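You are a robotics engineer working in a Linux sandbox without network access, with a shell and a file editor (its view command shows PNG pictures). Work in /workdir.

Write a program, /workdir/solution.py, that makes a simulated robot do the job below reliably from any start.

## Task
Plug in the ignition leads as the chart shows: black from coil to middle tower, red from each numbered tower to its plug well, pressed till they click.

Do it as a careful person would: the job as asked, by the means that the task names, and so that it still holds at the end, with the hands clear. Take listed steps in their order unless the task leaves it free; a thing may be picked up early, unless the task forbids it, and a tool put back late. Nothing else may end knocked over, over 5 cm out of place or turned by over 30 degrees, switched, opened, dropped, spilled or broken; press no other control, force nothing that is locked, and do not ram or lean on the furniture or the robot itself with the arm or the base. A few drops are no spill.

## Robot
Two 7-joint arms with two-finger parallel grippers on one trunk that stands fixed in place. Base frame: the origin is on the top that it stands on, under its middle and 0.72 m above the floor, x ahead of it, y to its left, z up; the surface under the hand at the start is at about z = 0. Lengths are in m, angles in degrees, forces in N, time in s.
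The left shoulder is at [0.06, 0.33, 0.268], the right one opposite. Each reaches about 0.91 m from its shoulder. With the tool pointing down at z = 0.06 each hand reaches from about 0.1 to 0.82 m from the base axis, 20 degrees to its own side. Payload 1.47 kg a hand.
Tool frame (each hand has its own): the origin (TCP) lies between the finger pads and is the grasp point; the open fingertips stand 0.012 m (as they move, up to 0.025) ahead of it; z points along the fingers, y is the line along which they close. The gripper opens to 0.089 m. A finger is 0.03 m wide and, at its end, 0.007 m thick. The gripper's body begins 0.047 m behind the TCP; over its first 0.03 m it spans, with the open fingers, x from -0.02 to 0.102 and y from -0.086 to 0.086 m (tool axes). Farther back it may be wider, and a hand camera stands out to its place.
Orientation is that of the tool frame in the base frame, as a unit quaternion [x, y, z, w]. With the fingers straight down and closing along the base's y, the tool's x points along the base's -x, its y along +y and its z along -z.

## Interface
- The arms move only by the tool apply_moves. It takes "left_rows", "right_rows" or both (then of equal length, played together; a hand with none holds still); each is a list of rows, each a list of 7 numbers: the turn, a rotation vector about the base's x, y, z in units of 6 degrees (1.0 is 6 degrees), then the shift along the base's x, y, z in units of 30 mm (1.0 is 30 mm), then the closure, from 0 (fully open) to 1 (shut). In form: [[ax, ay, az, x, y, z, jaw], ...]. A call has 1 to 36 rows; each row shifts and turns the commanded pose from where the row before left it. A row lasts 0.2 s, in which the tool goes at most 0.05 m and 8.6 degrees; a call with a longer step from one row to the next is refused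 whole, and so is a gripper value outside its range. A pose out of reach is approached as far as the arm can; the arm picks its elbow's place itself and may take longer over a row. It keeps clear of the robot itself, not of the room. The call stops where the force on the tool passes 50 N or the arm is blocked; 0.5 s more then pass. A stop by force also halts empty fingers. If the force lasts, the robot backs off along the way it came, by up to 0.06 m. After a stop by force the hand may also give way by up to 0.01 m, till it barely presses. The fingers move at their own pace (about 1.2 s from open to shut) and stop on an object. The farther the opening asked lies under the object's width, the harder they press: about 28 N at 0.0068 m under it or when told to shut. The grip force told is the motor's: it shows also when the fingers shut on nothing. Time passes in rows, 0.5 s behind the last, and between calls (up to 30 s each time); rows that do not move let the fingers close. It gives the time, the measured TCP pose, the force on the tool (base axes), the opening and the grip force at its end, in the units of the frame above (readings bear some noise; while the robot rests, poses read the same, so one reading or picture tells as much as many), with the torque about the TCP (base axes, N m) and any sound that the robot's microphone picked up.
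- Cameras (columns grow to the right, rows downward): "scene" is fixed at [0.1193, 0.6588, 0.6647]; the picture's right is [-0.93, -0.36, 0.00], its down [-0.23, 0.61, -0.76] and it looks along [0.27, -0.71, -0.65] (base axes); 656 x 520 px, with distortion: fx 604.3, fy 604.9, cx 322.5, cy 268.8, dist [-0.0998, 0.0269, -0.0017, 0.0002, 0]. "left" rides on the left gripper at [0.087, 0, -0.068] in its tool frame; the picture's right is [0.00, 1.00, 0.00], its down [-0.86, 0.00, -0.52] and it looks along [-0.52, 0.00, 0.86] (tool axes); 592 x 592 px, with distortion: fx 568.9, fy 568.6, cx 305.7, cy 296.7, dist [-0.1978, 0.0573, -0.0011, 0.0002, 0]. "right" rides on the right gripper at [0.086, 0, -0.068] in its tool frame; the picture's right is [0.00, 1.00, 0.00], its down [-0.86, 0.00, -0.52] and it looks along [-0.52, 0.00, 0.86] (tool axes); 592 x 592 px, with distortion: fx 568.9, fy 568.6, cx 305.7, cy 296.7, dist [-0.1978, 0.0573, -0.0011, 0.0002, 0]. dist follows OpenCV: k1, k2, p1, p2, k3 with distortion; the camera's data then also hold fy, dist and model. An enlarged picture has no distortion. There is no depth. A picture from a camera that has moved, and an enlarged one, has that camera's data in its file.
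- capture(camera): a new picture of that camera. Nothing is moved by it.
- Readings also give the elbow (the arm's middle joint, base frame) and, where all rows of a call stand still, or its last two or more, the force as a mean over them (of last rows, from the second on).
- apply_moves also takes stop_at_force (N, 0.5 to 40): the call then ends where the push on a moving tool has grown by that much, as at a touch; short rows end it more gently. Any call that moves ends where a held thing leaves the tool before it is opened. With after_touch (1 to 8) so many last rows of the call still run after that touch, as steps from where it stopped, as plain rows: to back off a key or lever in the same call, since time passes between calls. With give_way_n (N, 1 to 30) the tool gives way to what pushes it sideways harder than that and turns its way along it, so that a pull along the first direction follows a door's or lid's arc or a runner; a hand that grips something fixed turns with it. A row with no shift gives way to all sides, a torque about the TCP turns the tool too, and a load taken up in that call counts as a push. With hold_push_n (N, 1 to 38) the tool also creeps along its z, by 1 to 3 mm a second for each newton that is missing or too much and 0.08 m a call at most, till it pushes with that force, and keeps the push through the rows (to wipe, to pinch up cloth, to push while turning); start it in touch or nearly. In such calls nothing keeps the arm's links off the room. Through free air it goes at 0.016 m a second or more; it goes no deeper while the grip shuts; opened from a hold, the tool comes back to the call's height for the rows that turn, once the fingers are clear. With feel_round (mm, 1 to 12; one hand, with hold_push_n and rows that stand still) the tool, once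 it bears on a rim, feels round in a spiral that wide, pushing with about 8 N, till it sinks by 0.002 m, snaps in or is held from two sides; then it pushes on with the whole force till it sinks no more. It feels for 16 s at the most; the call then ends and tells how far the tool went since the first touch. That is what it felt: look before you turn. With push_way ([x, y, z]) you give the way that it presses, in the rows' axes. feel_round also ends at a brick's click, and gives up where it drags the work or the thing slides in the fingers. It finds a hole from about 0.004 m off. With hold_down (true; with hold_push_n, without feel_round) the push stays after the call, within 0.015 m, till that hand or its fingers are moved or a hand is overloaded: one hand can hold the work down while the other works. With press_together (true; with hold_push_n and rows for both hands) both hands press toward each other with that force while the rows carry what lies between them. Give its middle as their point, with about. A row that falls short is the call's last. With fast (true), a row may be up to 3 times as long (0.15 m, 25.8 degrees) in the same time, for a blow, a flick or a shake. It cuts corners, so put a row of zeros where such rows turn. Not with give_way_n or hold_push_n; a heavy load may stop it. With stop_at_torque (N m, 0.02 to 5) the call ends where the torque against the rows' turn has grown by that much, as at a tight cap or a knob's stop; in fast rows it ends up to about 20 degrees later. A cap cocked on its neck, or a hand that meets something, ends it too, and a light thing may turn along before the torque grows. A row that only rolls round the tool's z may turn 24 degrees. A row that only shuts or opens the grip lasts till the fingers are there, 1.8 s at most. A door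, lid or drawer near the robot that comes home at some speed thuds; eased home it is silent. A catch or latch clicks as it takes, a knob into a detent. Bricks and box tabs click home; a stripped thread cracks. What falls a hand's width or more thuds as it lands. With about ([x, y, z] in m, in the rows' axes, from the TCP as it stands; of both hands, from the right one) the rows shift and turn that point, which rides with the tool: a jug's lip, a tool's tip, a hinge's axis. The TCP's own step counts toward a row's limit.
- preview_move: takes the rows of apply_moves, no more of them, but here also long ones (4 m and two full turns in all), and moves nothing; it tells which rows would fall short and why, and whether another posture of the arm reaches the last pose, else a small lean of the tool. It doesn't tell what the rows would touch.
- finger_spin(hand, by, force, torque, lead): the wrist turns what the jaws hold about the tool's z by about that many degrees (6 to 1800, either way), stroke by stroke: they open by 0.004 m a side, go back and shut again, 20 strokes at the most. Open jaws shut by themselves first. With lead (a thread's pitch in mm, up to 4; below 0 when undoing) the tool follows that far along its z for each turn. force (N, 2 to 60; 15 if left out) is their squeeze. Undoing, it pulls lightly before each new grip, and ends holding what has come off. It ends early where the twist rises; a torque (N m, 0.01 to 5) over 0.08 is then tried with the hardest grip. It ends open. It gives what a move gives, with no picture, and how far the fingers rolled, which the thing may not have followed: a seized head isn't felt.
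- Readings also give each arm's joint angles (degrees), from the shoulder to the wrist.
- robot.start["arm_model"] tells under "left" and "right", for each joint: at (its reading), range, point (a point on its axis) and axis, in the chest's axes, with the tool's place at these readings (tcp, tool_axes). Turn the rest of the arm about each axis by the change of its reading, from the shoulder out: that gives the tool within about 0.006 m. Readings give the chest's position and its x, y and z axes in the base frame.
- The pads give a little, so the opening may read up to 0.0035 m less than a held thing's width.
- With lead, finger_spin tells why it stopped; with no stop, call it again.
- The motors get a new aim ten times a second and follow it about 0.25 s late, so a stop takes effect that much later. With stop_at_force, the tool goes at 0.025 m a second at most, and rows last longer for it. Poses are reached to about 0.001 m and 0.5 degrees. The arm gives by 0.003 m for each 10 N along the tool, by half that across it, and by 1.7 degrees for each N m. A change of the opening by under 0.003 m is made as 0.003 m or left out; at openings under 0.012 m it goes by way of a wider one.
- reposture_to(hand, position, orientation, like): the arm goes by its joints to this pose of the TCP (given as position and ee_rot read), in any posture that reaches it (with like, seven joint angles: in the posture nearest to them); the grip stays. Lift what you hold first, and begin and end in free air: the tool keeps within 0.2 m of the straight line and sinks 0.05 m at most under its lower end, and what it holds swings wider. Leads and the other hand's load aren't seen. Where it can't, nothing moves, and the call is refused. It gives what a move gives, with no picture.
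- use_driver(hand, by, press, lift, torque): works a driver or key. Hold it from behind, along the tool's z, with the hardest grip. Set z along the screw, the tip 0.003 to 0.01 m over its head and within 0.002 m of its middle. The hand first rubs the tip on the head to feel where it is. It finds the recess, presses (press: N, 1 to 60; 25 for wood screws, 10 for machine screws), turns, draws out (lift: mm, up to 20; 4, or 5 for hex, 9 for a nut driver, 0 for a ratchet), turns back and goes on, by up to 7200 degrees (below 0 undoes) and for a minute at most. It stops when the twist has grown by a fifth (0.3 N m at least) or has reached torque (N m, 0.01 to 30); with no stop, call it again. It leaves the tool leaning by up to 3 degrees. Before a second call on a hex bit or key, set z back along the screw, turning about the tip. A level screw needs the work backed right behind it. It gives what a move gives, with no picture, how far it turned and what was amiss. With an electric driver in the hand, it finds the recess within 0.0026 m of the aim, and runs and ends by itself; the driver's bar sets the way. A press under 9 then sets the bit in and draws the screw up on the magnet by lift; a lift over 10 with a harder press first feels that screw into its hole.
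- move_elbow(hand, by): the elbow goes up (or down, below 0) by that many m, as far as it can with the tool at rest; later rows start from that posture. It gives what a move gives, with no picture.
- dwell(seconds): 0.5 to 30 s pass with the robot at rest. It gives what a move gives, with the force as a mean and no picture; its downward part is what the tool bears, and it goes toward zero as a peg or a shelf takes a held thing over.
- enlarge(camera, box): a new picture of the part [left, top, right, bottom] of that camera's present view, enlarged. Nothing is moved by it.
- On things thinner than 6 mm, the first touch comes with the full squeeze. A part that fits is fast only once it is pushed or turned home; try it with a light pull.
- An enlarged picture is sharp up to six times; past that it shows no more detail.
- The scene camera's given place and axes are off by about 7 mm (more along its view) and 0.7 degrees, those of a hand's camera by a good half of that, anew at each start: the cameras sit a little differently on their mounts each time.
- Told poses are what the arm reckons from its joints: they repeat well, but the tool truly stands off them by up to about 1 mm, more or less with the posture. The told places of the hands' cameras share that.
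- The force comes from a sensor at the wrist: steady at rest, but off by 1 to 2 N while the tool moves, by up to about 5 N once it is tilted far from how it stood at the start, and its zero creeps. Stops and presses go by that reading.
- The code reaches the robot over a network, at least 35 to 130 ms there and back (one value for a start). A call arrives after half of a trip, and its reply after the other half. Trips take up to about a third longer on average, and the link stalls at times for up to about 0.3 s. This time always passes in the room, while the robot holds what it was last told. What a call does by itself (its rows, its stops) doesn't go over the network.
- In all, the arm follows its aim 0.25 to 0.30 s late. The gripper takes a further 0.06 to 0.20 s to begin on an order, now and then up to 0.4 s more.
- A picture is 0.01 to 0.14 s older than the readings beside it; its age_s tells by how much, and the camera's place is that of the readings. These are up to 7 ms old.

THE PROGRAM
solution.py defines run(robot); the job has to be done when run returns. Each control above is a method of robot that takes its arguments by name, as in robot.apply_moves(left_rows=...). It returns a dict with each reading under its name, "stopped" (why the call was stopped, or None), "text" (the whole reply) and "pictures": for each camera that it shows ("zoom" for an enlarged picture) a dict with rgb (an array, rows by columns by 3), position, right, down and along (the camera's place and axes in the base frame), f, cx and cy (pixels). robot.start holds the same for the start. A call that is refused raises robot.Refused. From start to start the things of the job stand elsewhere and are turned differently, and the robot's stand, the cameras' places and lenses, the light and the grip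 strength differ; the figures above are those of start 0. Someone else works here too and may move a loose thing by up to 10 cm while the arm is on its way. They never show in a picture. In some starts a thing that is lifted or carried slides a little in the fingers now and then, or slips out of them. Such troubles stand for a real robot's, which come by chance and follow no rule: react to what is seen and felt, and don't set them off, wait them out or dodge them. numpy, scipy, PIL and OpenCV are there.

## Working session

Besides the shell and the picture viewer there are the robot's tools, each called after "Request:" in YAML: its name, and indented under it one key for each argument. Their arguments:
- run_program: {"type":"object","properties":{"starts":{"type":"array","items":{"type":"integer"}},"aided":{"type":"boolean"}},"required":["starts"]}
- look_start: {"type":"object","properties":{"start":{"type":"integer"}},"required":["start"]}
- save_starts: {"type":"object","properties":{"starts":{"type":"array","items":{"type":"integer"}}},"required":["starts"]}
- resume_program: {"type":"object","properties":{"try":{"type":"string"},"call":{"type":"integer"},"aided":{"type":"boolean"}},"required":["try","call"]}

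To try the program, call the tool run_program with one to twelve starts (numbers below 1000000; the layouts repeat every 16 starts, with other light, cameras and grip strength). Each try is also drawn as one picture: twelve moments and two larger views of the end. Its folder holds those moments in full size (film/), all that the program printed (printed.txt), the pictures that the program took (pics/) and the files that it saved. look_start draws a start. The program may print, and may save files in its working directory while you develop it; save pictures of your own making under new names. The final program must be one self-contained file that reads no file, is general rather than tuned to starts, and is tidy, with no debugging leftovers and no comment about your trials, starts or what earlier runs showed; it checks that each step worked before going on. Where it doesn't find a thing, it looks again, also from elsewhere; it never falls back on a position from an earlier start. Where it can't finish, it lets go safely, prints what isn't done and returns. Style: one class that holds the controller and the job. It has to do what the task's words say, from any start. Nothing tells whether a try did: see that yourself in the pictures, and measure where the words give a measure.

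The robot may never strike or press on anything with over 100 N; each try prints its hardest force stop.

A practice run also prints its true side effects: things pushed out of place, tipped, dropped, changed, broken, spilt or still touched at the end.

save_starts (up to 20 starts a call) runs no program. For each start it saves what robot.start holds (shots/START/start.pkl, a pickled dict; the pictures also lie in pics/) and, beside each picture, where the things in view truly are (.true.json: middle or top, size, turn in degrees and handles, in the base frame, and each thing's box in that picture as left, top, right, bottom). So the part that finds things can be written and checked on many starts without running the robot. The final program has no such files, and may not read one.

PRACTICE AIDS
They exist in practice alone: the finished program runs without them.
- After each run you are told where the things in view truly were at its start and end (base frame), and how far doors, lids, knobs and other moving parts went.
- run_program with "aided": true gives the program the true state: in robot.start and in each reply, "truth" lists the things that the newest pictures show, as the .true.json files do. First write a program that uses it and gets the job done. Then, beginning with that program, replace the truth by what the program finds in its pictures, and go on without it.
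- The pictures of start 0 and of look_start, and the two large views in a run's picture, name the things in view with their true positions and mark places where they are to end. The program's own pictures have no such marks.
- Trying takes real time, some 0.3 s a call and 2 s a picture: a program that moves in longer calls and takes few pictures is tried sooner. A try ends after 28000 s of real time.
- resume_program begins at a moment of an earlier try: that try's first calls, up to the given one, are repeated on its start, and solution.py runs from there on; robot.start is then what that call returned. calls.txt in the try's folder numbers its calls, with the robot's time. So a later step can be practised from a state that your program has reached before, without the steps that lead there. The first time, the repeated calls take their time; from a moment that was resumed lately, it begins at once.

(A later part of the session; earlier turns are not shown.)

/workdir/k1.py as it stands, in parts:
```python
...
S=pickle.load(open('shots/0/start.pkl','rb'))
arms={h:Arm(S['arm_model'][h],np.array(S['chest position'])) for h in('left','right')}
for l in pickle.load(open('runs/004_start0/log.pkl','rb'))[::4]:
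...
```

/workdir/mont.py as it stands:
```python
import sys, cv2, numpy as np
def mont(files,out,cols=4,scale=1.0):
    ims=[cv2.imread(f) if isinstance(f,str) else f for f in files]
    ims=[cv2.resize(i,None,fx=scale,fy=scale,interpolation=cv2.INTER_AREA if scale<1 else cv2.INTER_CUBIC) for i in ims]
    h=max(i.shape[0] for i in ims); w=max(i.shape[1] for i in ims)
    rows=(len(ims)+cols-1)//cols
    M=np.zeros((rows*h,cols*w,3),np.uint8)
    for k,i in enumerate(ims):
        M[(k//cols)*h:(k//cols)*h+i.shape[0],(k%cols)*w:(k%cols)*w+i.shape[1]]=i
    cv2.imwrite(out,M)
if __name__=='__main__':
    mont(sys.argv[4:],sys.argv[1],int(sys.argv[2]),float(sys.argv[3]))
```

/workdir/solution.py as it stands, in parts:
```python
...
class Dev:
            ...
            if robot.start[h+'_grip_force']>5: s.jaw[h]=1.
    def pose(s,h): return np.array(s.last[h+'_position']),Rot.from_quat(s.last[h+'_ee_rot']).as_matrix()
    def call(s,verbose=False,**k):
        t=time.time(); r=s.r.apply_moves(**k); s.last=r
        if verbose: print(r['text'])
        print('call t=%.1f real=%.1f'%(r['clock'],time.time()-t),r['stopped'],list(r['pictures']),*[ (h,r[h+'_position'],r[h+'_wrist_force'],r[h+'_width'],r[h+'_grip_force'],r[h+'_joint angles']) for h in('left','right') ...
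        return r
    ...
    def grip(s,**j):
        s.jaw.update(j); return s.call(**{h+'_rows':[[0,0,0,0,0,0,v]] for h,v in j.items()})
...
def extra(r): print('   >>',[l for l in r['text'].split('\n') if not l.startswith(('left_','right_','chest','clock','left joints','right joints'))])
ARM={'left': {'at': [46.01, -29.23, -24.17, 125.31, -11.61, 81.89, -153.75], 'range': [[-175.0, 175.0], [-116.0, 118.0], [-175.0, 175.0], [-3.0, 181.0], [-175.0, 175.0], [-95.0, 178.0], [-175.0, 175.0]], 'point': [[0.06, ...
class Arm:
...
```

```bash
cd /workdir
mkdir -p src; cat > src/00_head.py <<'E'
"""Plug in the ignition leads: black from the coil to the middle tower, red from each tower to its well.

One hand lifts a lead by a boot and holds it up, the other takes the boot that hangs free, and each
then presses its boot into its socket. The hands lean by 45 degrees against the boots, so that a
boot taken off the table can stand upright without a change of grip.

A boot's place is the middle of its shoulder (the face that seats on a socket), and its axis points
to its tip. The rig's frame has x from the coil to the wells and y toward the chart.
"""
from types import SimpleNamespace as Record

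import cv2
import numpy as np
from scipy.optimize import least_squares
from scipy.spatial.transform import Rotation

HANDS = ("left", "right")
OTHER = {"left": "right", "right": "left"}
SIDE = {"left": 1, "right": -1}
UP = np.array([0.0, 0.0, 1.0])

# The hand, in its tool frame.
FULL_OPENING = 0.0888
FINGERTIP = 0.024
FINGER_HALF_WIDTH = 0.015
CAMERA_PLACE = np.array([0.0865, 0.0, -0.0677])
CAMERA_LOOK = np.array([-0.517, 0.0, 0.856])
HAND_BALLS = np.array([  # x, y, z, radius; the fingers come first
    [0, 0.016, 0.004, 0.012], [0, -0.016, 0.004, 0.012],
    [0, 0.03, -0.025, 0.016], [0, -0.03, -0.025, 0.016],
    [0, 0.052, -0.047, 0.013], [0, -0.052, -0.047, 0.013],
    [0, 0.025, -0.07, 0.03], [0, -0.025, -0.07, 0.03],
    [0, 0.02, -0.105, 0.035], [0, -0.02, -0.105, 0.035],
    [-0.04, 0, -0.098, 0.024], [0.093, 0, -0.083, 0.021], [0.06, 0, -0.108, 0.012],
    [0, 0, -0.14, 0.05], [0, 0, -0.195, 0.052], [0, 0, -0.25, 0.06]])
LEAN = 45.0

# The boots.
BODY_RADIUS = 0.0085
BODY_LENGTH = 0.026
CONE_LENGTH = 0.010
CABLE_RADIUS = 0.0037
KINDS = {
    "black": Record(body="dark", tip="brass", tip_length=0.013, tip_radius=0.004),
    "short": Record(body="red", tip="brass", tip_length=0.013, tip_radius=0.004),
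    "long": Record(body="red", tip="dark", tip_length=0.030, tip_radius=0.0058)}

# The sockets' mouths in the rig's frame, and the heading of the fingers that keeps the hand
# clear of the boots that are plugged in before.
SOCKETS = {
    "coil": Record(place=(-0.160, 0.0, 0.092), heading=30),
    "middle tower": Record(place=(-0.062, 0.0, 0.090), heading=150),
    "tower 1": Record(place=(-0.062, -0.030, 0.086), heading=60),
    "tower 2": Record(place=(-0.036, 0.015, 0.086), heading=135),
    "tower 3": Record(place=(-0.088, 0.015, 0.086), heading=-45),
    "well 1": Record(place=(0.055, 0.0, 0.060), heading=105),
    "well 2": Record(place=(0.105, 0.0, 0.060), heading=105),
    "well 3": Record(place=(0.155, 0.0, 0.060), heading=150)}


def unit(v):
    v = np.asarray(v, float)
    return v / np.maximum(np.linalg.norm(v, axis=-1, keepdims=True), 1e-12)


def turn(axis, degrees):
    return Rotation.from_rotvec(unit(axis) * degrees, degrees=True).as_matrix()


def turn_between(start, end):
    """The rotation vector, in degrees and base axes, that takes one orientation to another."""
    return Rotation.from_matrix(end @ np.swapaxes(start, -1, -2)).as_rotvec(degrees=True)


def heading_of(v):
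    return np.degrees(np.arctan2(v[1], v[0]))


def leaning(heading, lean):
    """Tool axes with the fingers swung up from straight down toward a heading, the camera behind."""
    return turn(UP, heading) @ turn((0, 1, 0), -lean) @ np.diag([-1.0, 1.0, -1.0])


def box_distance(points, middle, half):
    out = np.abs(points - middle) - half
    return np.linalg.norm(np.maximum(out, 0), axis=-1) + np.minimum(out.max(-1), 0)


def ramp(x, low, high):
    return np.clip((x - low) / (high - low), 0, 1)


class LeadFitter:
    """The controller and the job. A step that fails raises RuntimeError, and the job takes stock."""

    def __init__(self, robot):
        self.robot = robot
        self.reading = robot.start
        self.random = np.random.default_rng(0)
        self.arms = {hand: self.read_arm(hand) for hand in HANDS}
        self.jaw = {hand: 0.0 for hand in HANDS}
        self.held = {hand: None for hand in HANDS}
        self.mount = {hand: np.zeros(6) for hand in HANDS}
        self.table_colour = {}
        self.rig = None
        self.chart = None
        self.plugged = {}

E
cat > src/10_motion.py <<'E'
    # ------------------------------------------------------------------ straight moves

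    def pose(self, hand):
        return (np.array(self.reading[hand + "_position"]),
                Rotation.from_quat(self.reading[hand + "_ee_rot"]).as_matrix())

    def joints(self, hand):
        return np.radians(self.reading[hand + "_joint angles"])

    def force(self, hand):
        return np.array(self.reading[hand + "_wrist_force"])

    def shift(self, hand, by, spin=(0, 0, 0), pace=0.03, **options):
        """Shift and turn the commanded pose, by at most `pace` metres a row."""
        by, spin = np.asarray(by, float), np.asarray(spin, float)
        count = int(np.clip(np.ceil(max(np.linalg.norm(by) / pace, np.linalg.norm(spin) / 7)), 1, 36))
        row = [*(spin / count / 6).tolist(), *(by / count / 0.03).tolist(), self.jaw[hand]]
        self.reading = self.robot.apply_moves(**{hand + "_rows": [row] * count}, **options)
        return not self.reading["stopped"]

    def go_straight(self, hand, place, axes, **options):
        """Move in a line; tells whether the hand got there."""
        now, now_axes = self.pose(hand)
        self.shift(hand, place - now, turn_between(now_axes, axes), **options)
        return self.is_at(hand, place, axes)

    def is_at(self, hand, place, axes, within=0.003):
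        now, now_axes = self.pose(hand)
        return (np.linalg.norm(place - now) < within
                and np.linalg.norm(turn_between(now_axes, axes)) < 700 * within)

    def set_opening(self, hand, opening):
        jaw = float(1 - opening / FULL_OPENING)
        if jaw != self.jaw[hand]:
            self.jaw[hand] = jaw
            self.shift(hand, (0, 0, 0))

    # ------------------------------------------------------------------ the arms and the room

    def read_arm(self, hand):
        start = self.robot.start
        model, chest = start["arm_model"][hand], np.array(start["chest axes"])
        points = np.array(model["point"] + [model["tcp"]]) @ chest + start["chest position"]
        axes = unit(np.array(model["axis"]) @ chest)
        low, high = np.radians(model["range"]).T
        return Record(zero=np.radians(model["at"]), low=low, high=high, points=points, axes=axes,
                      cross=np.array([np.cross(np.eye(3), axis) for axis in axes]),
                      tool=Rotation.from_matrix((np.array(model["tool_axes"]) @ chest).T).as_matrix())

    def forward(self, hand, postures):
        """For many postures: the TCP, the tool's axes, and each joint's point and axis."""
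        arm = self.arms[hand]
        angles = (np.atleast_2d(postures) - arm.zero)[:, :, None, None]
        turns = np.eye(3) + np.sin(angles) * arm.cross + (1 - np.cos(angles)) * (arm.cross @ arm.cross)
        frame = np.tile(np.eye(3), (len(angles), 1, 1))
        point = np.tile(arm.points[0], (len(angles), 1))
        points, axes = [], []
        for joint in range(7):
            points.append(point)
            axes.append(frame @ arm.axes[joint])
            frame = frame @ turns[:, joint]
            point = point + frame @ (arm.points[joint + 1] - arm.points[joint])
        return point, frame @ arm.tool, np.stack(points, 1), np.stack(axes, 1)

    def solve(self, hand, place, axes, seeds):
        """The postures that the seeds lead to at a pose, and how far each is from being singular."""
        arm, postures = self.arms[hand], seeds
        for _ in range(22):
            tcp, tool, points, joint_axes = self.forward(hand, postures)
            miss = np.hstack([place - tcp, 0.3 * np.radians(turn_between(tool, axes))])
            effect = np.concatenate([np.cross(joint_axes, tcp[:, None] - points), 0.3 * joint_axes], 2)
            normal = effect.transpose(0, 2, 1) @ effect
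            step = (effect @ np.linalg.solve(normal + 1e-4 * np.eye(6), miss[..., None]))[..., 0]
            step /= np.maximum(1, np.abs(step).max(1, keepdims=True) / 0.6)
            postures = np.clip(postures + step, arm.low + 0.08, arm.high - 0.08)
        there = np.linalg.norm(miss, axis=1) < 1e-3
        return postures[there], np.sqrt(np.abs(np.linalg.eigvalsh(normal[there])[:, 0]))

    def balls(self, hand, postures):
        """Balls that cover the hand, the forearm and the upper arm: their middles and radii."""
        tcp, tool, points, axes = self.forward(hand, postures)
        shoulder, elbow, wrist = points[:, 1], points[:, 3], points[:, 5]
        crook = wrist + axes[:, 4] * ((elbow - wrist) * axes[:, 4]).sum(1, keepdims=True)
        links = [wrist + share * (crook - wrist) for share in (0, 0.25, 0.5, 0.75)]
        links += [elbow, (elbow + shoulder) / 2]
        on_hand = tcp[:, None] + HAND_BALLS[:, :3] @ tool.transpose(0, 2, 1)
        return (np.concatenate([on_hand, np.stack(links, 1)], 1),
                np.r_[HAND_BALLS[:, 3], 0.075, 0.06, 0.06, 0.075, 0.09, 0.075])

    def room_distance(self, points):
        """How far points are from the table, the robot's mast, the rig, the chart and the wall."""
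        gaps = [points[..., 2],
                box_distance(points, (-0.05, 0, 0), (0.11, 0.05, 0.13)),
                box_distance(points, (-0.1, 0, 0.5), (0.1, 0.03, 0.5))]
        if self.rig:
            local = (points - self.rig.place) @ self.rig.axes
            gaps += [box_distance(local, (0, 0, 0), (0.2, 0.055, 0.012)),
                     box_distance(local, (0.105, 0, 0), (0.083, 0.038, 0.06)),
                     np.maximum(0.44 - np.abs(local[..., 0]), local[..., 2] - 0.08)]
            for x, radius, top in ((-0.16, 0.028, 0.075), (-0.16, 0.01, 0.092), (-0.062, 0.045, 0.086)):
                gaps.append(np.maximum(np.hypot(local[..., 0] - x, local[..., 1]) - radius, local[..., 2] - top))
        if self.chart:
            behind, height = (points - self.chart.foot) @ self.chart.back, points[..., 2]
            gaps += [np.maximum(0.47 * height - 0.883 * behind, height - 0.27), 0.22 - behind]
        return np.min(gaps, 0)

    def clearance(self, hand, postures, things):
        """Each posture's least gap to the room, to the robot itself and to `things` (balls)."""
        middles, radii = self.balls(hand, postures)
        gaps = [self.room_distance(middles) - radii]
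        for side in HANDS:
            offset = middles[:, :-4] - self.arms[side].points[0]
            offset[..., 2] = np.maximum(offset[..., 2], 0)
            gaps.append(np.linalg.norm(offset, axis=-1) - 0.075 - radii[:-4])
        gaps.append(np.linalg.norm(middles[:, -6:-2] - middles[:, 11:12], axis=-1) - 0.075)
        if len(things):
            square = ((middles ** 2).sum(-1)[..., None] - 2 * middles @ things[:, :3].T
                      + (things[:, :3] ** 2).sum(-1))
            gaps.append((np.sqrt(np.abs(square)) - things[:, 3]).min(-1) - radii)
        return np.hstack(gaps).min(1)

    def other_arm(self, hand):
        middles, radii = self.balls(OTHER[hand], self.joints(OTHER[hand]))
        return np.c_[middles[0], radii + 0.005]

    # ------------------------------------------------------------------ planned moves

    @staticmethod
    def stop(place, axes, things=(), straight=True):
        """A pose on a route: what to keep off on the way there, and whether to keep to the line."""
        return Record(place=np.asarray(place, float), axes=axes, things=things, straight=straight)

    def postures_at(self, hand, stop, near):
        """Different postures that reach a stop clear of everything, and their discomfort."""
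        arm = self.arms[hand]
        low = np.maximum(arm.low, np.radians([-60, -70, -110, 20, -175, -95, -175]))
        high = np.minimum(arm.high, np.radians([130, 70, 110, 175, 175, 150, 175]))
        seeds = np.vstack([near, self.random.uniform(low, high, (140, 7))])
        postures, ease = self.solve(hand, stop.place, stop.axes, seeds)
        if not len(postures):
            return postures, ease
        gap = self.clearance(hand, postures, stop.things)
        room = np.minimum(postures - arm.low, arm.high - postures)
        elbow = self.forward(hand, postures)[2][:, 3, 2]
        cost = (1.5 * ramp(room, 0.4, 0.08).sum(1) ** 2 + 2 * ramp(elbow, 0.52, 0.25)
                + ramp(ease, 0.08, 0.02) + 0.5 * ramp(gap, 0.03, 0)
                + ramp(np.abs(postures[:, [0, 2]]), 1.7, 3).sum(1))
        chosen = []
        for index in np.argsort(cost):
            if gap[index] > 0 and (np.abs(postures[chosen] - postures[index]).max(1) > 0.15).all():
                chosen.append(index)
        return postures[chosen[:70]], cost[chosen[:70]]

    def leg_is_good(self, hand, start, end, stop):
        """Whether turning the joints evenly keeps the arm clear and, if asked, the tool on its line."""
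        shares = np.linspace(0, 1, 4 + int(np.abs(end - start).max() / 0.1))[:, None]
        postures = start + shares * (end - start)
        if stop.straight:
            tcp, tool = self.forward(hand, postures)[:2]
            off = np.linalg.norm(tcp - tcp[0] - shares * (tcp[-1] - tcp[0]), axis=1).max()
            turns = turn_between(tool[0], tool)
            if (off > 0.012 + 0.15 * np.linalg.norm(tcp[-1] - tcp[0])
                    or np.linalg.norm(turns - shares * turns[-1], axis=1).max() > 14):
                return False
        gap = self.clearance(hand, postures, stop.things)
        return gap.min() >= min(0.0, gap[0] - 0.003)

    def plan(self, hand, stops):
        """The easiest chain of postures through the stops and its cost, or None."""
        layers, costs = [self.joints(hand)[None]], []
        weight = np.array([1, 1, 0.8, 0.8, 0.5, 0.6, 0.4])
        for stop in stops:
            postures, discomfort = self.postures_at(hand, stop, layers[-1])
            if not len(postures):
                return None
            travel = np.linalg.norm((layers[-1][:, None] - postures) * weight, axis=-1)
            costs.append((travel ** 2 if stop.straight else 0.5 * travel) + discomfort)
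            layers.append(postures)
        checked = set()
        for _ in range(250):
            total, back = np.zeros(1), []
            for cost in costs:
                back.append((total[:, None] + cost).argmin(0))
                total = (total[:, None] + cost).min(0)
            if not np.isfinite(total.min()):
                return None
            chain = [total.argmin()]
            for best in reversed(back):
                chain.insert(0, best[chain[0]])
            for leg, (a, b) in enumerate(zip(chain, chain[1:])):
                if (leg, a, b) not in checked:
                    if not self.leg_is_good(hand, layers[leg][a], layers[leg + 1][b], stops[leg]):
                        costs[leg][a, b] = np.inf
                        costs[leg][:, b] += 0.05
                        break
                    checked.add((leg, a, b))
            else:
                return Record(postures=[layer[i] for layer, i in zip(layers, chain)][1:], cost=total.min())
        return None

    def go_by_joints(self, hand, posture):
        start = self.joints(hand)
        count = int(np.ceil(np.abs((posture - start) / [1, 1, 1.2, 1.2, 2, 1.5, 2.8]).max() + 1e-6))
        for share in np.arange(1, count + 1) / count:
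            target = start + share * (posture - start)
            (place,), (axes,) = self.forward(hand, target)[:2]
            try:
                self.reading = self.robot.reposture_to(
                    hand=hand, position=place.tolist(), like=np.degrees(target).tolist(),
                    orientation=Rotation.from_matrix(axes).as_quat().tolist())
            except self.robot.Refused:
                self.go_straight(hand, place, axes, pace=0.02)
            if not self.is_at(hand, place, axes, 0.015):
                raise RuntimeError(f"the {hand} arm did not get to its place")

    def stops_along(self, poses, things, count=None):
        """Stops at short steps along the lines from each pose to the next."""
        stops = []
        for (start, start_axes), (end, end_axes) in zip(poses, poses[1:]):
            spin = turn_between(start_axes, end_axes)
            angle = np.linalg.norm(spin)
            steps = count or int(max(np.linalg.norm(end - start) / 0.18, angle / 50)) + 1
            stops += [self.stop(start + share * (end - start), turn(spin, share * angle) @ start_axes, things)
                      for share in np.arange(1, steps + 1) / steps]
        return stops

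    def plan_travel(self, hand, place, axes, then=()):
        """Plan an empty hand's way to a pose, in a posture from which the stops `then` can follow."""
        things = self.things_near(hand)
        now, now_axes = self.pose(hand)
        rise = self.stop([*now[:2], max(now[2] + 0.03, 0.27)], now_axes, things, False)
        above = self.stop([*place[:2], max(place[2] + 0.03, 0.27)], axes, things, False)
        aside = self.stop((0.33, 0.3 * SIDE[hand], 0.36), leaning(180, 0), things, False)
        for detour in ([], [above], [rise, above], [rise, aside, above], [aside]):
            route = self.plan(hand, [*detour, self.stop(place, axes, things, False), *then])
            if route:
                route.postures = route.postures[:len(detour) + 1]
                return route
        return None

    def travel(self, hand, place, axes, then=()):
        """Take an empty hand to a pose; tells whether there was a way."""
        route = self.plan_travel(hand, place, axes, then)
        for posture in route.postures if route else ():
            self.go_by_joints(hand, posture)
        return bool(route)

    def things_near(self, hand):
        return self.other_arm(hand)

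E
cat > e5.py <<'E'
import pickle,time
def grip_of(th):
    t=np.radians(th); ax=np.array([np.cos(t),0,np.sin(t)]); up=np.array([np.sin(t),0,-np.cos(t)])
    return ax*(np.array([.015,0,.024])@ax+.0015)+up*(np.array([-.015,0,.024])@up+.0075),ax
def run(robot):
    s=LeadFitter(robot); log=[]
    def snap(h,tag):
        r=robot.capture(camera=h); log.append(dict(tag=tag,cam=h,pic=r['pictures'][h],truth=r['truth'],read={k:v for k,v in s.reading.items() if k!='pictures'})); return r['truth']
    def zoom(h,tag):
        r=robot.enlarge(camera=h,box=[186,250,426,490] if h=='left' else [156,210,456,510]); log.append(dict(tag=tag,cam=h,pic=r['pictures']['zoom'],truth=r['truth'],read={k:v for k,v in s.reading.items() if k!='pictures'}))
    def look(h,t,dist,hd,lean):
        R=leaning(hd,lean); t0=time.time(); ok=s.travel(h,np.array(t)-R@(CAMERA_LOOK*dist+CAMERA_PLACE),R); print('look',h,ok,round(time.time()-t0,1),s.reading['clock'],s.reading[h+'_joint angles'])
    st,ax=grip_of(45)
    try:
      for h,c,e in[('left',[.31,.177],[.309,.154]),('right',[.256,-.126],[.257,-.094]),('right',[.16,-.164],[.161,-.141])]:
        o=OTHER[h]; sd=SIDE[h]
        s.travel(o,np.array([.33,-sd*.3,.3]),leaning(180,0))
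        d=unit([c[0]-e[0],c[1]-e[1],0]); sh=np.array([*e,.0085])+d*.035
        R=leaning(heading_of(d)+180,-45); p=sh-R@st; R2=leaning(-90*sd,45); P=np.array([.28,.1*sd,.2])
        stops=s.stops_along([(p,R),(p+UP*.1,R),(P-R2@st,R2)],s.other_arm(h))
        s.set_opening(h,.03); t0=time.time(); print(s.travel(h,p+UP*.04,R,stops),time.time()-t0,s.reading[h+'_joint angles']); snap(h,'pre')
        s.go_straight(h,p,R,pace=.01); s.set_opening(h,0); print(s.reading[h+'_width']); zoom(h,'hand')
        s.go_straight(h,p+UP*.04,R)
        for q in s.plan(h,stops).postures: s.go_by_joints(h,q); print('  ',s.reading['clock'],np.degrees(q).round(),s.reading[h+'_joint angles'])
        look(o,[.28,-.08*sd,.1],.33,90*sd,15)
        for lean in(45,25,60,45):
            R2=leaning(-90*sd,lean); s.go_straight(h,P-R2@st,R2); 
            for k in range(2):
                T=snap(o,'air')
                print(lean,[(t['name'][:5],t['centre'],t.get('tilt'),t.get('corners',[0,0])[:2],t.get('top_z')) for t in T if 'lead' in t['name'] and t['centre'][2]>.012])
                if lean!=25: break
                robot.dwell(seconds=1.3)
            if lean==45: snap(h,'air'); zoom(h,'hand')
        look(o,[.28,-.08*sd,.1],.25,50*sd,15); snap(o,'air'); snap('scene','air')
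        s.travel(o,np.array([.33,-sd*.3,.3]),leaning(180,0))
        for q in s.plan(h,s.stops_along([s.pose(h),(p+UP*.1,R),(p+UP*.02,R)],())).postures: s.go_by_joints(h,q)
        s.set_opening(h,.04); s.go_straight(h,p+UP*.1,R)
      look('left',[0,0,.15],.45,230,25); snap('left','post'); look('right',[0,0,.15],.45,130,25); snap('right','post')
    finally: pickle.dump(log,open('log.pkl','wb')); print(' '*3000)
E
cat src/00_head.py src/10_motion.py e5.py > solution.py
```

```text
(no output)
```

Request:
run_program:
  starts: [0]
  aided: true

```text
start 0: the program ran to its end; ended at 147 s after 119 calls; force stops 0; side effects: none; picture: runs/007_start0/film.png
truly, at the start (base frame, m): coil lead middle [0.167, -0.025, 0.005]; short lead boot middle [0.175, 0.115, 0.009], turned 25.0 degrees; short lead boot middle [0.16, -0.164, 0.009], turned 175.0 degrees; spark plug lead middle [0.226, -0.054, 0.005]; short lead boot middle [0.24, 0.13, 0.009], turned 168.0 degrees; long lead boot middle [0.203, -0.246, 0.009], turned -14.0 degrees; spark plug lead middle [0.262, 0.067, 0.005]; short lead boot middle [0.265, 0.252, 0.009], turned 4.0 degrees; long lead boot middle [0.256, -0.126, 0.009], turned 179.0 degrees; spark plug lead middle [0.302, -0.007, 0.005]; short lead boot middle [0.31, 0.177, 0.009], turned -1.0 degrees; long lead boot middle [0.294, -0.2, 0.009], turned 180.0 degrees; ignition rig middle [0.42, 0.06, 0.046], turned -100.0 degrees; ignition chart middle [0.61, 0.009, 0.133], turned -95.0 degrees
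truly, at the end (base frame, m): coil lead middle [0.197, -0.035, 0.006]; short lead boot middle [0.25, 0.094, 0.015], turned -22.0 degrees; short lead boot middle [0.154, -0.167, 0.008], turned 164.0 degrees; spark plug lead middle [0.226, -0.054, 0.005]; short lead boot middle [0.239, 0.13, 0.009], turned 3.0 degrees; long lead boot middle [0.203, -0.246, 0.009], turned 173.0 degrees; spark plug lead middle [0.265, 0.079, 0.005]; short lead boot middle [0.253, 0.263, 0.009], turned -173.0 degrees; long lead boot middle [0.261, -0.114, 0.009], turned -72.0 degrees; spark plug lead middle [0.304, -0.006, 0.006]; short lead boot middle [0.31, 0.178, 0.009], turned -31.0 degrees; long lead boot middle [0.294, -0.199, 0.009], turned 177.0 degrees; main fuse middle [0.154, -0.458, 0.006], turned -95.0 degrees
```

```bash
cd /workdir; cut -c1-260 $(ls -d runs/* | tail -1)/printed.txt | head -60
```

```text
True 5.923316478729248 [52.8, 12.8, 0.7, 135.0, -28.0, 72.0, 159.4]
0.0166
   18.8 [ 53.   5.   1. 133. -26.  81. 155.] [52.8, 4.9, 1.5, 133.3, -26.4, 81.2, 155.4]
   20.4 [ 39. -31.  -0. 154.  -1.  57. 128.] [37.0, -30.9, 2.1, 153.7, 1.0, 56.8, 127.0]
   22.2 [ 23. -50.  -5. 167.  48.  56.  84.] [21.7, -49.9, -4.1, 166.9, 48.6, 57.0, 83.1]
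look right True 4.5 24.8 [8.0, -52.5, 3.7, 149.8, 18.0, 80.3, 97.8]
45 [('spark', [0.287, -0.004, 0.216], None, [[0.28, 0.101, 0.235], [0.293, -0.081, 0.092]], 0.283), ('short', [0.28, 0.1, 0.212], 1, [0, 0], None), ('long ', [0.294, -0.088, 0.061], 13, [0, 0], None)]
25 [('spark', [0.282, -0.023, 0.195], None, [[0.279, 0.089, 0.234], [0.286, -0.095, 0.064]], 0.267), ('short', [0.279, 0.096, 0.212], 20, [0, 0], None), ('long ', [0.287, -0.101, 0.033], 11, [0, 0], None)]
25 [('spark', [0.282, -0.023, 0.195], None, [[0.279, 0.089, 0.234], [0.286, -0.095, 0.064]], 0.267), ('short', [0.279, 0.096, 0.212], 20, [0, 0], None), ('long ', [0.287, -0.101, 0.033], 11, [0, 0], None)]
60 [('spark', [0.301, 0.016, 0.228], None, [[0.281, 0.111, 0.233], [0.318, -0.066, 0.111]], 0.291), ('short', [0.281, 0.104, 0.211], 14, [0, 0], None), ('long ', [0.319, -0.074, 0.081], 15, [0, 0], None)]
45 [('spark', [0.299, -0.003, 0.216], None, [[0.28, 0.1, 0.236], [0.316, -0.081, 0.092]], 0.283), ('short', [0.28, 0.1, 0.213], 1, [0, 0], None), ('long ', [0.318, -0.088, 0.061], 14, [0, 0], None)]
look right True 3.4 36.8 [15.5, -68.2, 25.1, 163.5, 30.7, 70.2, 150.8]
True 3.3340303897857666 [96.2, 20.9, -34.4, 128.2, -8.6, 75.2, 156.5]
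0.0166
   64.1 [ 88.  11. -25. 126. -14.  85. 159.] [85.8, 10.8, -23.3, 126.2, -14.4, 85.3, 159.7]
   65.8 [ 58. -31. -11. 153.  -6.  57. 143.] [54.0, -30.4, -7.3, 153.1, -4.1, 57.2, 140.7]
   67.7 [ 37. -53. -18. 168.  36.  49.  93.] [34.9, -52.2, -16.1, 168.2, 37.9, 50.1, 91.0]
look left True 3.9 70.2 [9.9, -52.4, 2.6, 149.8, 17.0, 80.0, 98.8]
45 [('spark', [0.274, 0.011, 0.233], None, [[0.268, 0.108, 0.124], [0.28, -0.1, 0.236]], 0.291), ('short', [0.267, 0.116, 0.103], 22, [0, 0], None), ('long ', [0.28, -0.099, 0.204], 1, [0, 0], None)]
25 [('spark', [0.275, 0.032, 0.207], None, [[0.269, 0.124, 0.089], [0.28, -0.088, 0.233]], 0.27), ('short', [0.268, 0.132, 0.067], 21, [0, 0], None), ('long ', [0.28, -0.099, 0.203], 21, [0, 0], None)]
25 [('spark', [0.277, 0.031, 0.205], None, [[0.274, 0.119, 0.084], [0.28, -0.088, 0.233]], 0.27), ('short', [0.274, 0.126, 0.063], 19, [0, 0], None), ('long ', [0.28, -0.099, 0.203], 21, [0, 0], None)]
60 [('spark', [0.276, -0.01, 0.245], None, [[0.272, 0.089, 0.141], [0.28, -0.11, 0.241]], 0.3), ('short', [0.272, 0.098, 0.12], 22, [0, 0], None), ('long ', [0.281, -0.101, 0.203], 14, [0, 0], None)]
45 [('spark', [0.273, 0.01, 0.233], None, [[0.265, 0.108, 0.123], [0.28, -0.101, 0.235]], 0.29), ('short', [0.265, 0.117, 0.102], 22, [0, 0], None), ('long ', [0.28, -0.101, 0.203], 1, [0, 0], None)]
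look left True 2.1 82.4 [14.8, -68.2, 25.6, 163.3, 31.1, 70.4, 150.5]
True 4.057316303253174 [-30.5, -24.2, 104.6, 144.4, 8.5, 73.8, 152.6]
0.0166
   106.7 [-12. -31.  83. 142.  11.  85. 145.] [-12.5, -32.3, 83.5, 142.1, 11.4, 85.6, 144.6]
   108.5 [  8. -54.  38. 159.  32.  72. 113.] [7.8, -54.0, 38.3, 158.9, 32.4, 71.7, 112.8]
   110.1 [ -0. -51.  14. 165.  60.  70.  74.] [0.4, -50.7, 13.1, 165.3, 60.0, 69.7, 74.3]
look left True 4.3 112.8 [11.4, -52.6, 1.6, 149.9, 16.0, 79.6, 100.1]
45 [('coil ', [0.283, -0.019, 0.292], None, [[0.286, 0.09, 0.292], [0.28, -0.101, 0.235]], 0.311), ('short', [0.287, 0.111, 0.283], 69, [0, 0], None), ('short', [0.28, -0.1, 0.211], 1, [0, 0], None)]
25 [('coil ', [0.282, 0.01, 0.272], None, [[0.283, 0.121, 0.261], [0.28, -0.088, 0.233]], 0.288), ('short', [0.283, 0.142, 0.252], 67, [0, 0], None), ('short', [0.28, -0.095, 0.211], 21, [0, 0], None)]
25 [('coil ', [0.282, 0.01, 0.262], None, [[0.282, 0.117, 0.234], [0.28, -0.088, 0.233]], 0.281), ('short', [0.282, 0.136, 0.22], 56, [0, 0], None), ('short', [0.28, -0.095, 0.211], 21, [0, 0], None)]
60 [('coil ', [0.274, -0.063, 0.33], None, [[0.263, 0.025, 0.397], [0.281, -0.11, 0.243]], 0.397), ('short', [0.26, 0.047, 0.404], 109, [0, 0], None), ('short', [0.28, -0.104, 0.212], 14, [0, 0], None)]
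45 [('coil ', [0.223, -0.134, 0.301], None, [[0.138, -0.197, 0.311], [0.138, -0.197, 0.311]], 0.321), ('short', [0.119, -0.21, 0.306], 78, [0, 0], None), ('short', [0.28, -0.1, 0.211], 1, [0, 0], None)]
look left True 8.8 128.1 [2.5, -32.2, 27.3, 141.4, -155.6, -55.7, -34.1]
look left True 1.3 142.8 [10.3, -56.2, 0.3, 135.8, 23.5, 111.4, 66.9]
look right True 2.8 146.6 [-4.7, -56.8, 6.9, 134.7, 27.1, 116.5, 57.2]
                                                                                                                                                                                                                                                                    
```

```bash
cd /workdir; cp runs/007_start0/log.pkl air0.pkl; python3 - <<'E'
import pickle
from mont import mont
L=pickle.load(open('air0.pkl','rb'))
print([(i,l['tag'],l['cam']) for i,l in enumerate(L)])
mont([L[i]['pic']['rgb'][...,::-1] for i in (1,2,3,4,12,14,15,17,24,27,28,29,30,39,40)],'v/a.jpg',5,.58)
E
```

```text
[(0, 'pre', 'left'), (1, 'hand', 'left'), (2, 'air', 'right'), (3, 'air', 'left'), (4, 'hand', 'left'), (5, 'air', 'right'), (6, 'air', 'right'), (7, 'air', 'right'), (8, 'air', 'right'), (9, 'air', 'left'), (10, 'hand', 'left'), (11, 'air', 'right'), (12, 'air', 'scene'), (13, 'pre', 'right'), (14, 'hand', 'right'), (15, 'air', 'left'), (16, 'air', 'right'), (17, 'hand', 'right'), (18, 'air', 'left'), (19, 'air', 'left'), (20, 'air', 'left'), (21, 'air', 'left'), (22, 'air', 'right'), (23, 'hand', 'right'), (24, 'air', 'left'), (25, 'air', 'scene'), (26, 'pre', 'right'), (27, 'hand', 'right'), (28, 'air', 'left'), (29, 'air', 'right'), (30, 'hand', 'right'), (31, 'air', 'left'), (32, 'air', 'left'), (33, 'air', 'left'), (34, 'air', 'left'), (35, 'air', 'right'), (36, 'hand', 'right'),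 (37, 'air', 'left'), (38, 'air', 'scene'), (39, 'post', 'left'), (40, 'post', 'right')]
```

View /workdir/v/a.jpg

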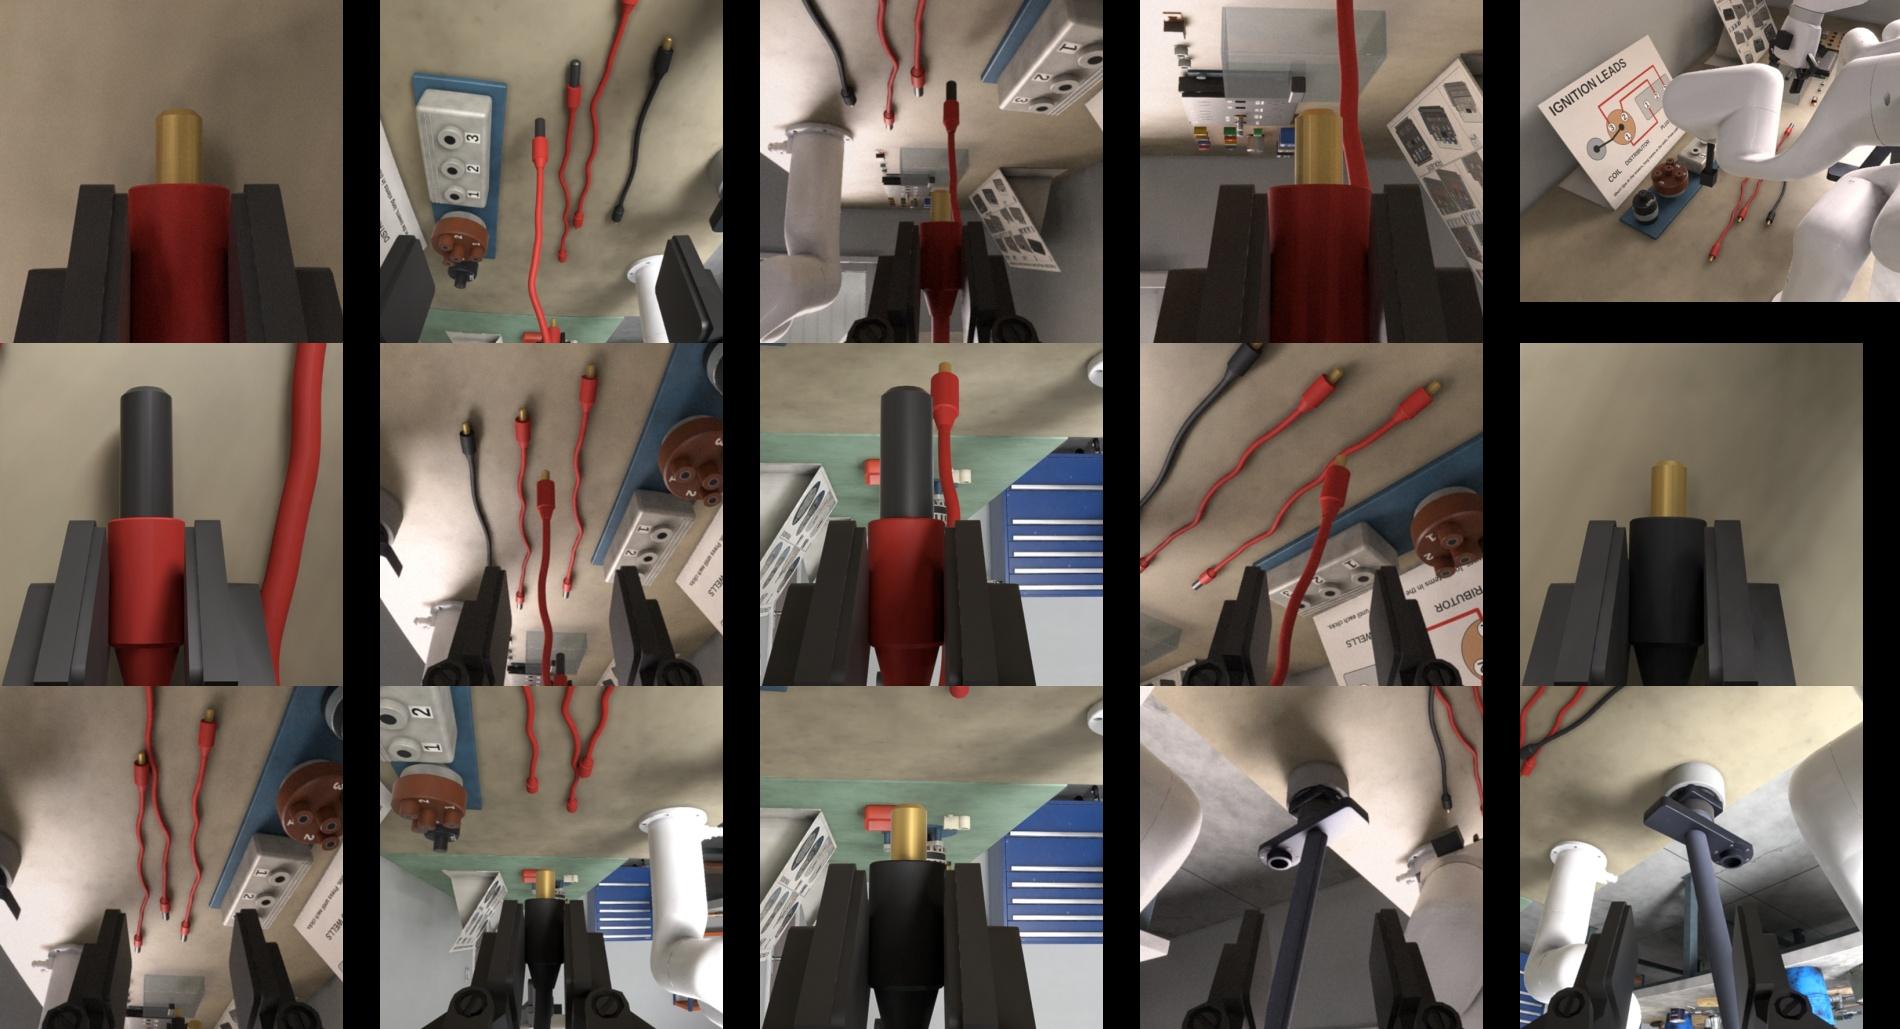

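```bash
cd /workdir; python3 - <<'E'
s=open('e5.py').read()
a=s.index("        look(o,[.28,-.08*sd,.1],.33"); b=s.index("        s.travel(o,np.array([.33,-sd*.3,.3]),leaning(180,0))\n        for q")
s=s[:a]+'''        snap('scene','air'); snap(o,'air')
        out=[]
        for k in range(14):
            r=robot.dwell(seconds=.5); B=[t for t in r['truth'] if 'boot' in t['name'] and t['centre'][2]>.02 and t['centre'][1]*sd<0]
            out.append((r['clock'],[(np.round(np.array(t['centre'])*1000).astype(int).tolist(),t['tilt']) for t in B]))
        print(out)
        if B:
            c=np.array(B[0]['centre'])
            for dist,hd,lean in[(.28,90,20),(.25,60,20),(.2,100,30)]: look(o,c,dist,hd*sd,lean); snap(o,'air')
            snap(h,'air'); zoom(h,'hand')
'''+s[b:]
s=s.replace("R2=leaning(-90*sd,45); P=np.array([.28,.1*sd,.2])","R2=leaning(-90*sd,0 if c[0]<.2 else 15); P=np.array([.28,.1*sd,.22 if c[0]<.2 else .28])")
s=s.replace("        s.travel(o,np.array([.33,-sd*.3,.3]),leaning(180,0))\n        d=","        look(o,[.28,-.1*sd,.1],.36,90*sd,15)\n        d=")
s=s.replace("      look('left',[0,0,.15]","      #").replace("; print('  ',s.reading['clock'],np.degrees(q).round(),s.reading[h+'_joint angles'])","")
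open('e6.py','w').write(s)
E
cat src/00_head.py src/10_motion.py e6.py > solution.py
```

```text
(no output)
```

Request:
run_program:
  starts: [16]
  aided: true

```text
start 16: the program ran to its end; ended at 155 s after 133 calls; force stops 0; side effects: none; picture: runs/008_start16/film.png
truly, at the start (base frame, m): coil lead middle [0.167, -0.025, 0.005]; short lead boot middle [0.175, 0.115, 0.009], turned 25.0 degrees; spark plug lead middle [0.226, -0.054, 0.005]; short lead boot middle [0.24, 0.13, 0.009], turned 168.0 degrees; spark plug lead middle [0.262, 0.067, 0.005]; short lead boot middle [0.265, 0.252, 0.009], turned 4.0 degrees; long lead boot middle [0.256, -0.126, 0.009], turned 179.0 degrees; spark plug lead middle [0.302, -0.007, 0.005]; short lead boot middle [0.31, 0.177, 0.009], turned -1.0 degrees; long lead boot middle [0.294, -0.2, 0.009], turned 180.0 degrees; ignition chart middle [0.61, 0.009, 0.133], turned -95.0 degrees; ignition rig middle [0.42, 0.06, 0.046], turned -100.0 degrees
truly, at the end (base frame, m): coil lead middle [0.186, -0.037, 0.005]; short lead boot middle [0.229, 0.096, 0.009], turned -19.0 degrees; short lead boot middle [0.146, -0.171, 0.009], turned 164.0 degrees; spark plug lead middle [0.23, -0.042, 0.005]; short lead boot middle [0.246, 0.142, 0.009], turned -2.0 degrees; long lead boot middle [0.205, -0.233, 0.009], turned 172.0 degrees; spark plug lead middle [0.26, 0.066, 0.005]; short lead boot middle [0.266, 0.251, 0.009], turned -1.0 degrees; long lead boot middle [0.256, -0.127, 0.009], turned -166.0 degrees; spark plug lead middle [0.304, -0.007, 0.005]; short lead boot middle [0.31, 0.178, 0.009], turned -109.0 degrees; long lead boot middle [0.298, -0.2, 0.009], turned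 -2.0 degrees; main fuse middle [0.154, -0.458, 0.006], turned -95.0 degrees; ignition rig middle [0.42, 0.06, 0.046], turned -100.0 degrees; fuse box lid middle [0.264, -0.512, 0.03], turned -95.0 degrees
```

```bash
cd /workdir; r=$(ls -d runs/* | tail -1); cp $r/log.pkl air16.pkl; cut -c1-560 $r/printed.txt | head -60
```

```text
look right True 4.2 6.3 [4.0, -52.9, -1.0, 146.2, 14.1, 86.0, 92.5]
True 5.489564657211304 [92.2, 16.5, -39.1, 135.5, -19.0, 68.5, 151.4]
0.0167
[(24.6, [([274, -145, 122], 21)]), (25.7, [([278, -115, 100], 13)]), (26.8, [([280, -86, 85], 6)]), (27.9, [([280, -83, 83], 5)]), (29.0, [([280, -92, 87], 7)]), (30.1, [([280, -105, 94], 11)]), (31.1, [([280, -112, 98], 13)]), (32.2, [([280, -109, 96], 11)]), (33.3, [([280, -106, 95], 11)]), (34.4, [([280, -106, 95], 11)]), (35.5, [([280, -106, 95], 11)]), (36.6, [([280, -106, 95], 11)]), (37.6, [([280, -106, 95], 11)]), (38.7, [([280, -106, 95], 11)])]
look right True 1.1 39.8 [6.5, -53.8, 1.8, 159.0, 22.3, 73.2, 91.3]
look right True 4.7 44.9 [1.1, -36.2, 12.7, 150.3, -152.2, -54.2, -62.0]
look right True 2.0 47.0 [-2.9, -4.3, 5.0, 140.8, -142.1, -54.6, -123.6]
look left True 2.1 61.0 [14.3, -53.7, -7.6, 146.7, 8.8, 84.3, 99.1]
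True 3.483999013900757 [88.0, 19.2, -26.0, 128.2, -11.4, 75.5, 158.9]
0.0167
[(76.4, [([284, 143, 134], 22)]), (77.5, [([282, 132, 126], 18)]), (78.6, [([281, 129, 123], 17)]), (79.7, [([281, 129, 123], 17)]), (80.8, [([281, 129, 123], 17)]), (81.9, [([281, 129, 123], 17)]), (82.9, [([281, 129, 123], 17)]), (84.0, [([281, 129, 123], 17)]), (85.1, [([281, 129, 123], 17)]), (86.2, [([281, 129, 123], 17)]), (87.3, [([281, 129, 123], 17)]), (88.4, [([281, 129, 123], 17)]), (89.4, [([281, 129, 123], 17)]), (90.5, [([281, 129, 123], 17)])]
look left True 0.9 91.5 [13.9, -54.8, -8.6, 154.9, 13.3, 76.9, 95.9]
look left True 4.7 96.5 [-7.5, -39.0, 12.1, 147.8, -152.0, -61.8, -69.0]
look left True 1.8 98.4 [4.2, -7.0, -5.4, 138.3, -146.4, -60.0, -121.2]
look left True 1.8 112.1 [0.5, -53.1, 1.3, 146.2, 15.8, 86.5, 90.4]
True 3.8875277042388916 [-26.8, -31.7, 101.2, 144.2, 14.7, 75.3, 146.4]
0.0167
[(127.6, [([287, 122, 138], 31)]), (128.7, [([284, 137, 157], 40)]), (129.8, [([283, 139, 161], 41)]), (130.9, [([283, 139, 161], 41)]), (132.0, [([283, 139, 161], 41)]), (133.1, [([283, 139, 161], 41)]), (134.1, [([283, 139, 161], 41)]), (135.2, [([283, 139, 161], 41)]), (136.3, [([283, 139, 161], 41)]), (137.4, [([283, 139, 161], 41)]), (138.5, [([283, 139, 161], 41)]), (139.6, [([283, 139, 161], 41)]), (140.6, [([283, 139, 161], 41)]), (141.7, [([283, 139, 161], 41)])]
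look left True 1.2 142.6 [-0.1, -52.6, -0.7, 147.5, 19.4, 85.7, 87.7]
look left True 1.4 144.4 [7.2, -75.3, 5.7, 160.3, 20.9, 82.0, 128.8]
look left True 1.9 146.4 [7.4, -44.2, -3.5, 155.0, 28.7, 74.3, 75.8]
                                                                                                                                                                                                                                                                                                                                                                                                                                                                                                                                                                                
```

```bash
cd /workdir
cat > e7.py <<'E'
import pickle,time
def grip_of(th):
    t=np.radians(th); ax=np.array([np.cos(t),0,np.sin(t)]); up=np.array([np.sin(t),0,-np.cos(t)])
    return ax*(np.array([.015,0,.024])@ax+.0015)+up*(np.array([-.015,0,.024])@up+.0075),ax
def run(robot):
    s=LeadFitter(robot); log=[]; out=[]
    def add(h,tag,r): log.append(dict(tag=tag,cam=h,pic=r['pictures'][h],truth=r['truth'],read={k:v for k,v in s.reading.items() if k!='pictures'})); return r['truth']
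    def snap(h,tag): return add(h,tag,robot.capture(camera=h))
    def look(h,t,dist,hd,lean):
        R=leaning(hd,lean); t0=time.time(); ok=s.travel(h,np.array(t)-R@(CAMERA_LOOK*dist+CAMERA_PLACE),R); out.append(int(ok))
    try:
        for h in HANDS: add(h,'start',robot.start)
        for h in HANDS: look(h,[.29,.2*SIDE[h],0],.48,-90*SIDE[h],-31)
        for h in HANDS: T=snap(h,'survey')
        rig=[t for t in T if 'rig' in t['name']][0]; c=np.array(rig['centre'])*[1,1,0]; A=turn(UP,rig['yaw']); s.rig=Record(place=c,axes=A)
        for h in HANDS:
            sd=SIDE[h]; s.travel(OTHER[h],np.array([.33,-sd*.38,.33]),leaning(180-sd*60,0))
            for u,dist,hd,lean in[(0,.38,-100,-31),(-.1 if sd>0 else -.0,.24,-170,-25),(-.1 if sd>0 else .08,.2,-60,15)]:
                look(h,c+A@[u,0,.08],dist,hd*sd,lean); snap(h,'rig')
            B=[t for t in T if 'boot' in t['name']]; B=[B[k] for k in ((0,4) if sd>0 else (1,7)) if k<len(B)]
            s.set_opening(h,.028)
            for b in B:
                look(h,b['centre'],.17,-90*sd,-45); snap(h,'boot')
    finally: pickle.dump(log,open('log.pkl','wb')); print(out)
E
cat src/00_head.py src/10_motion.py e7.py > solution.py
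```

```text
(no output)
```

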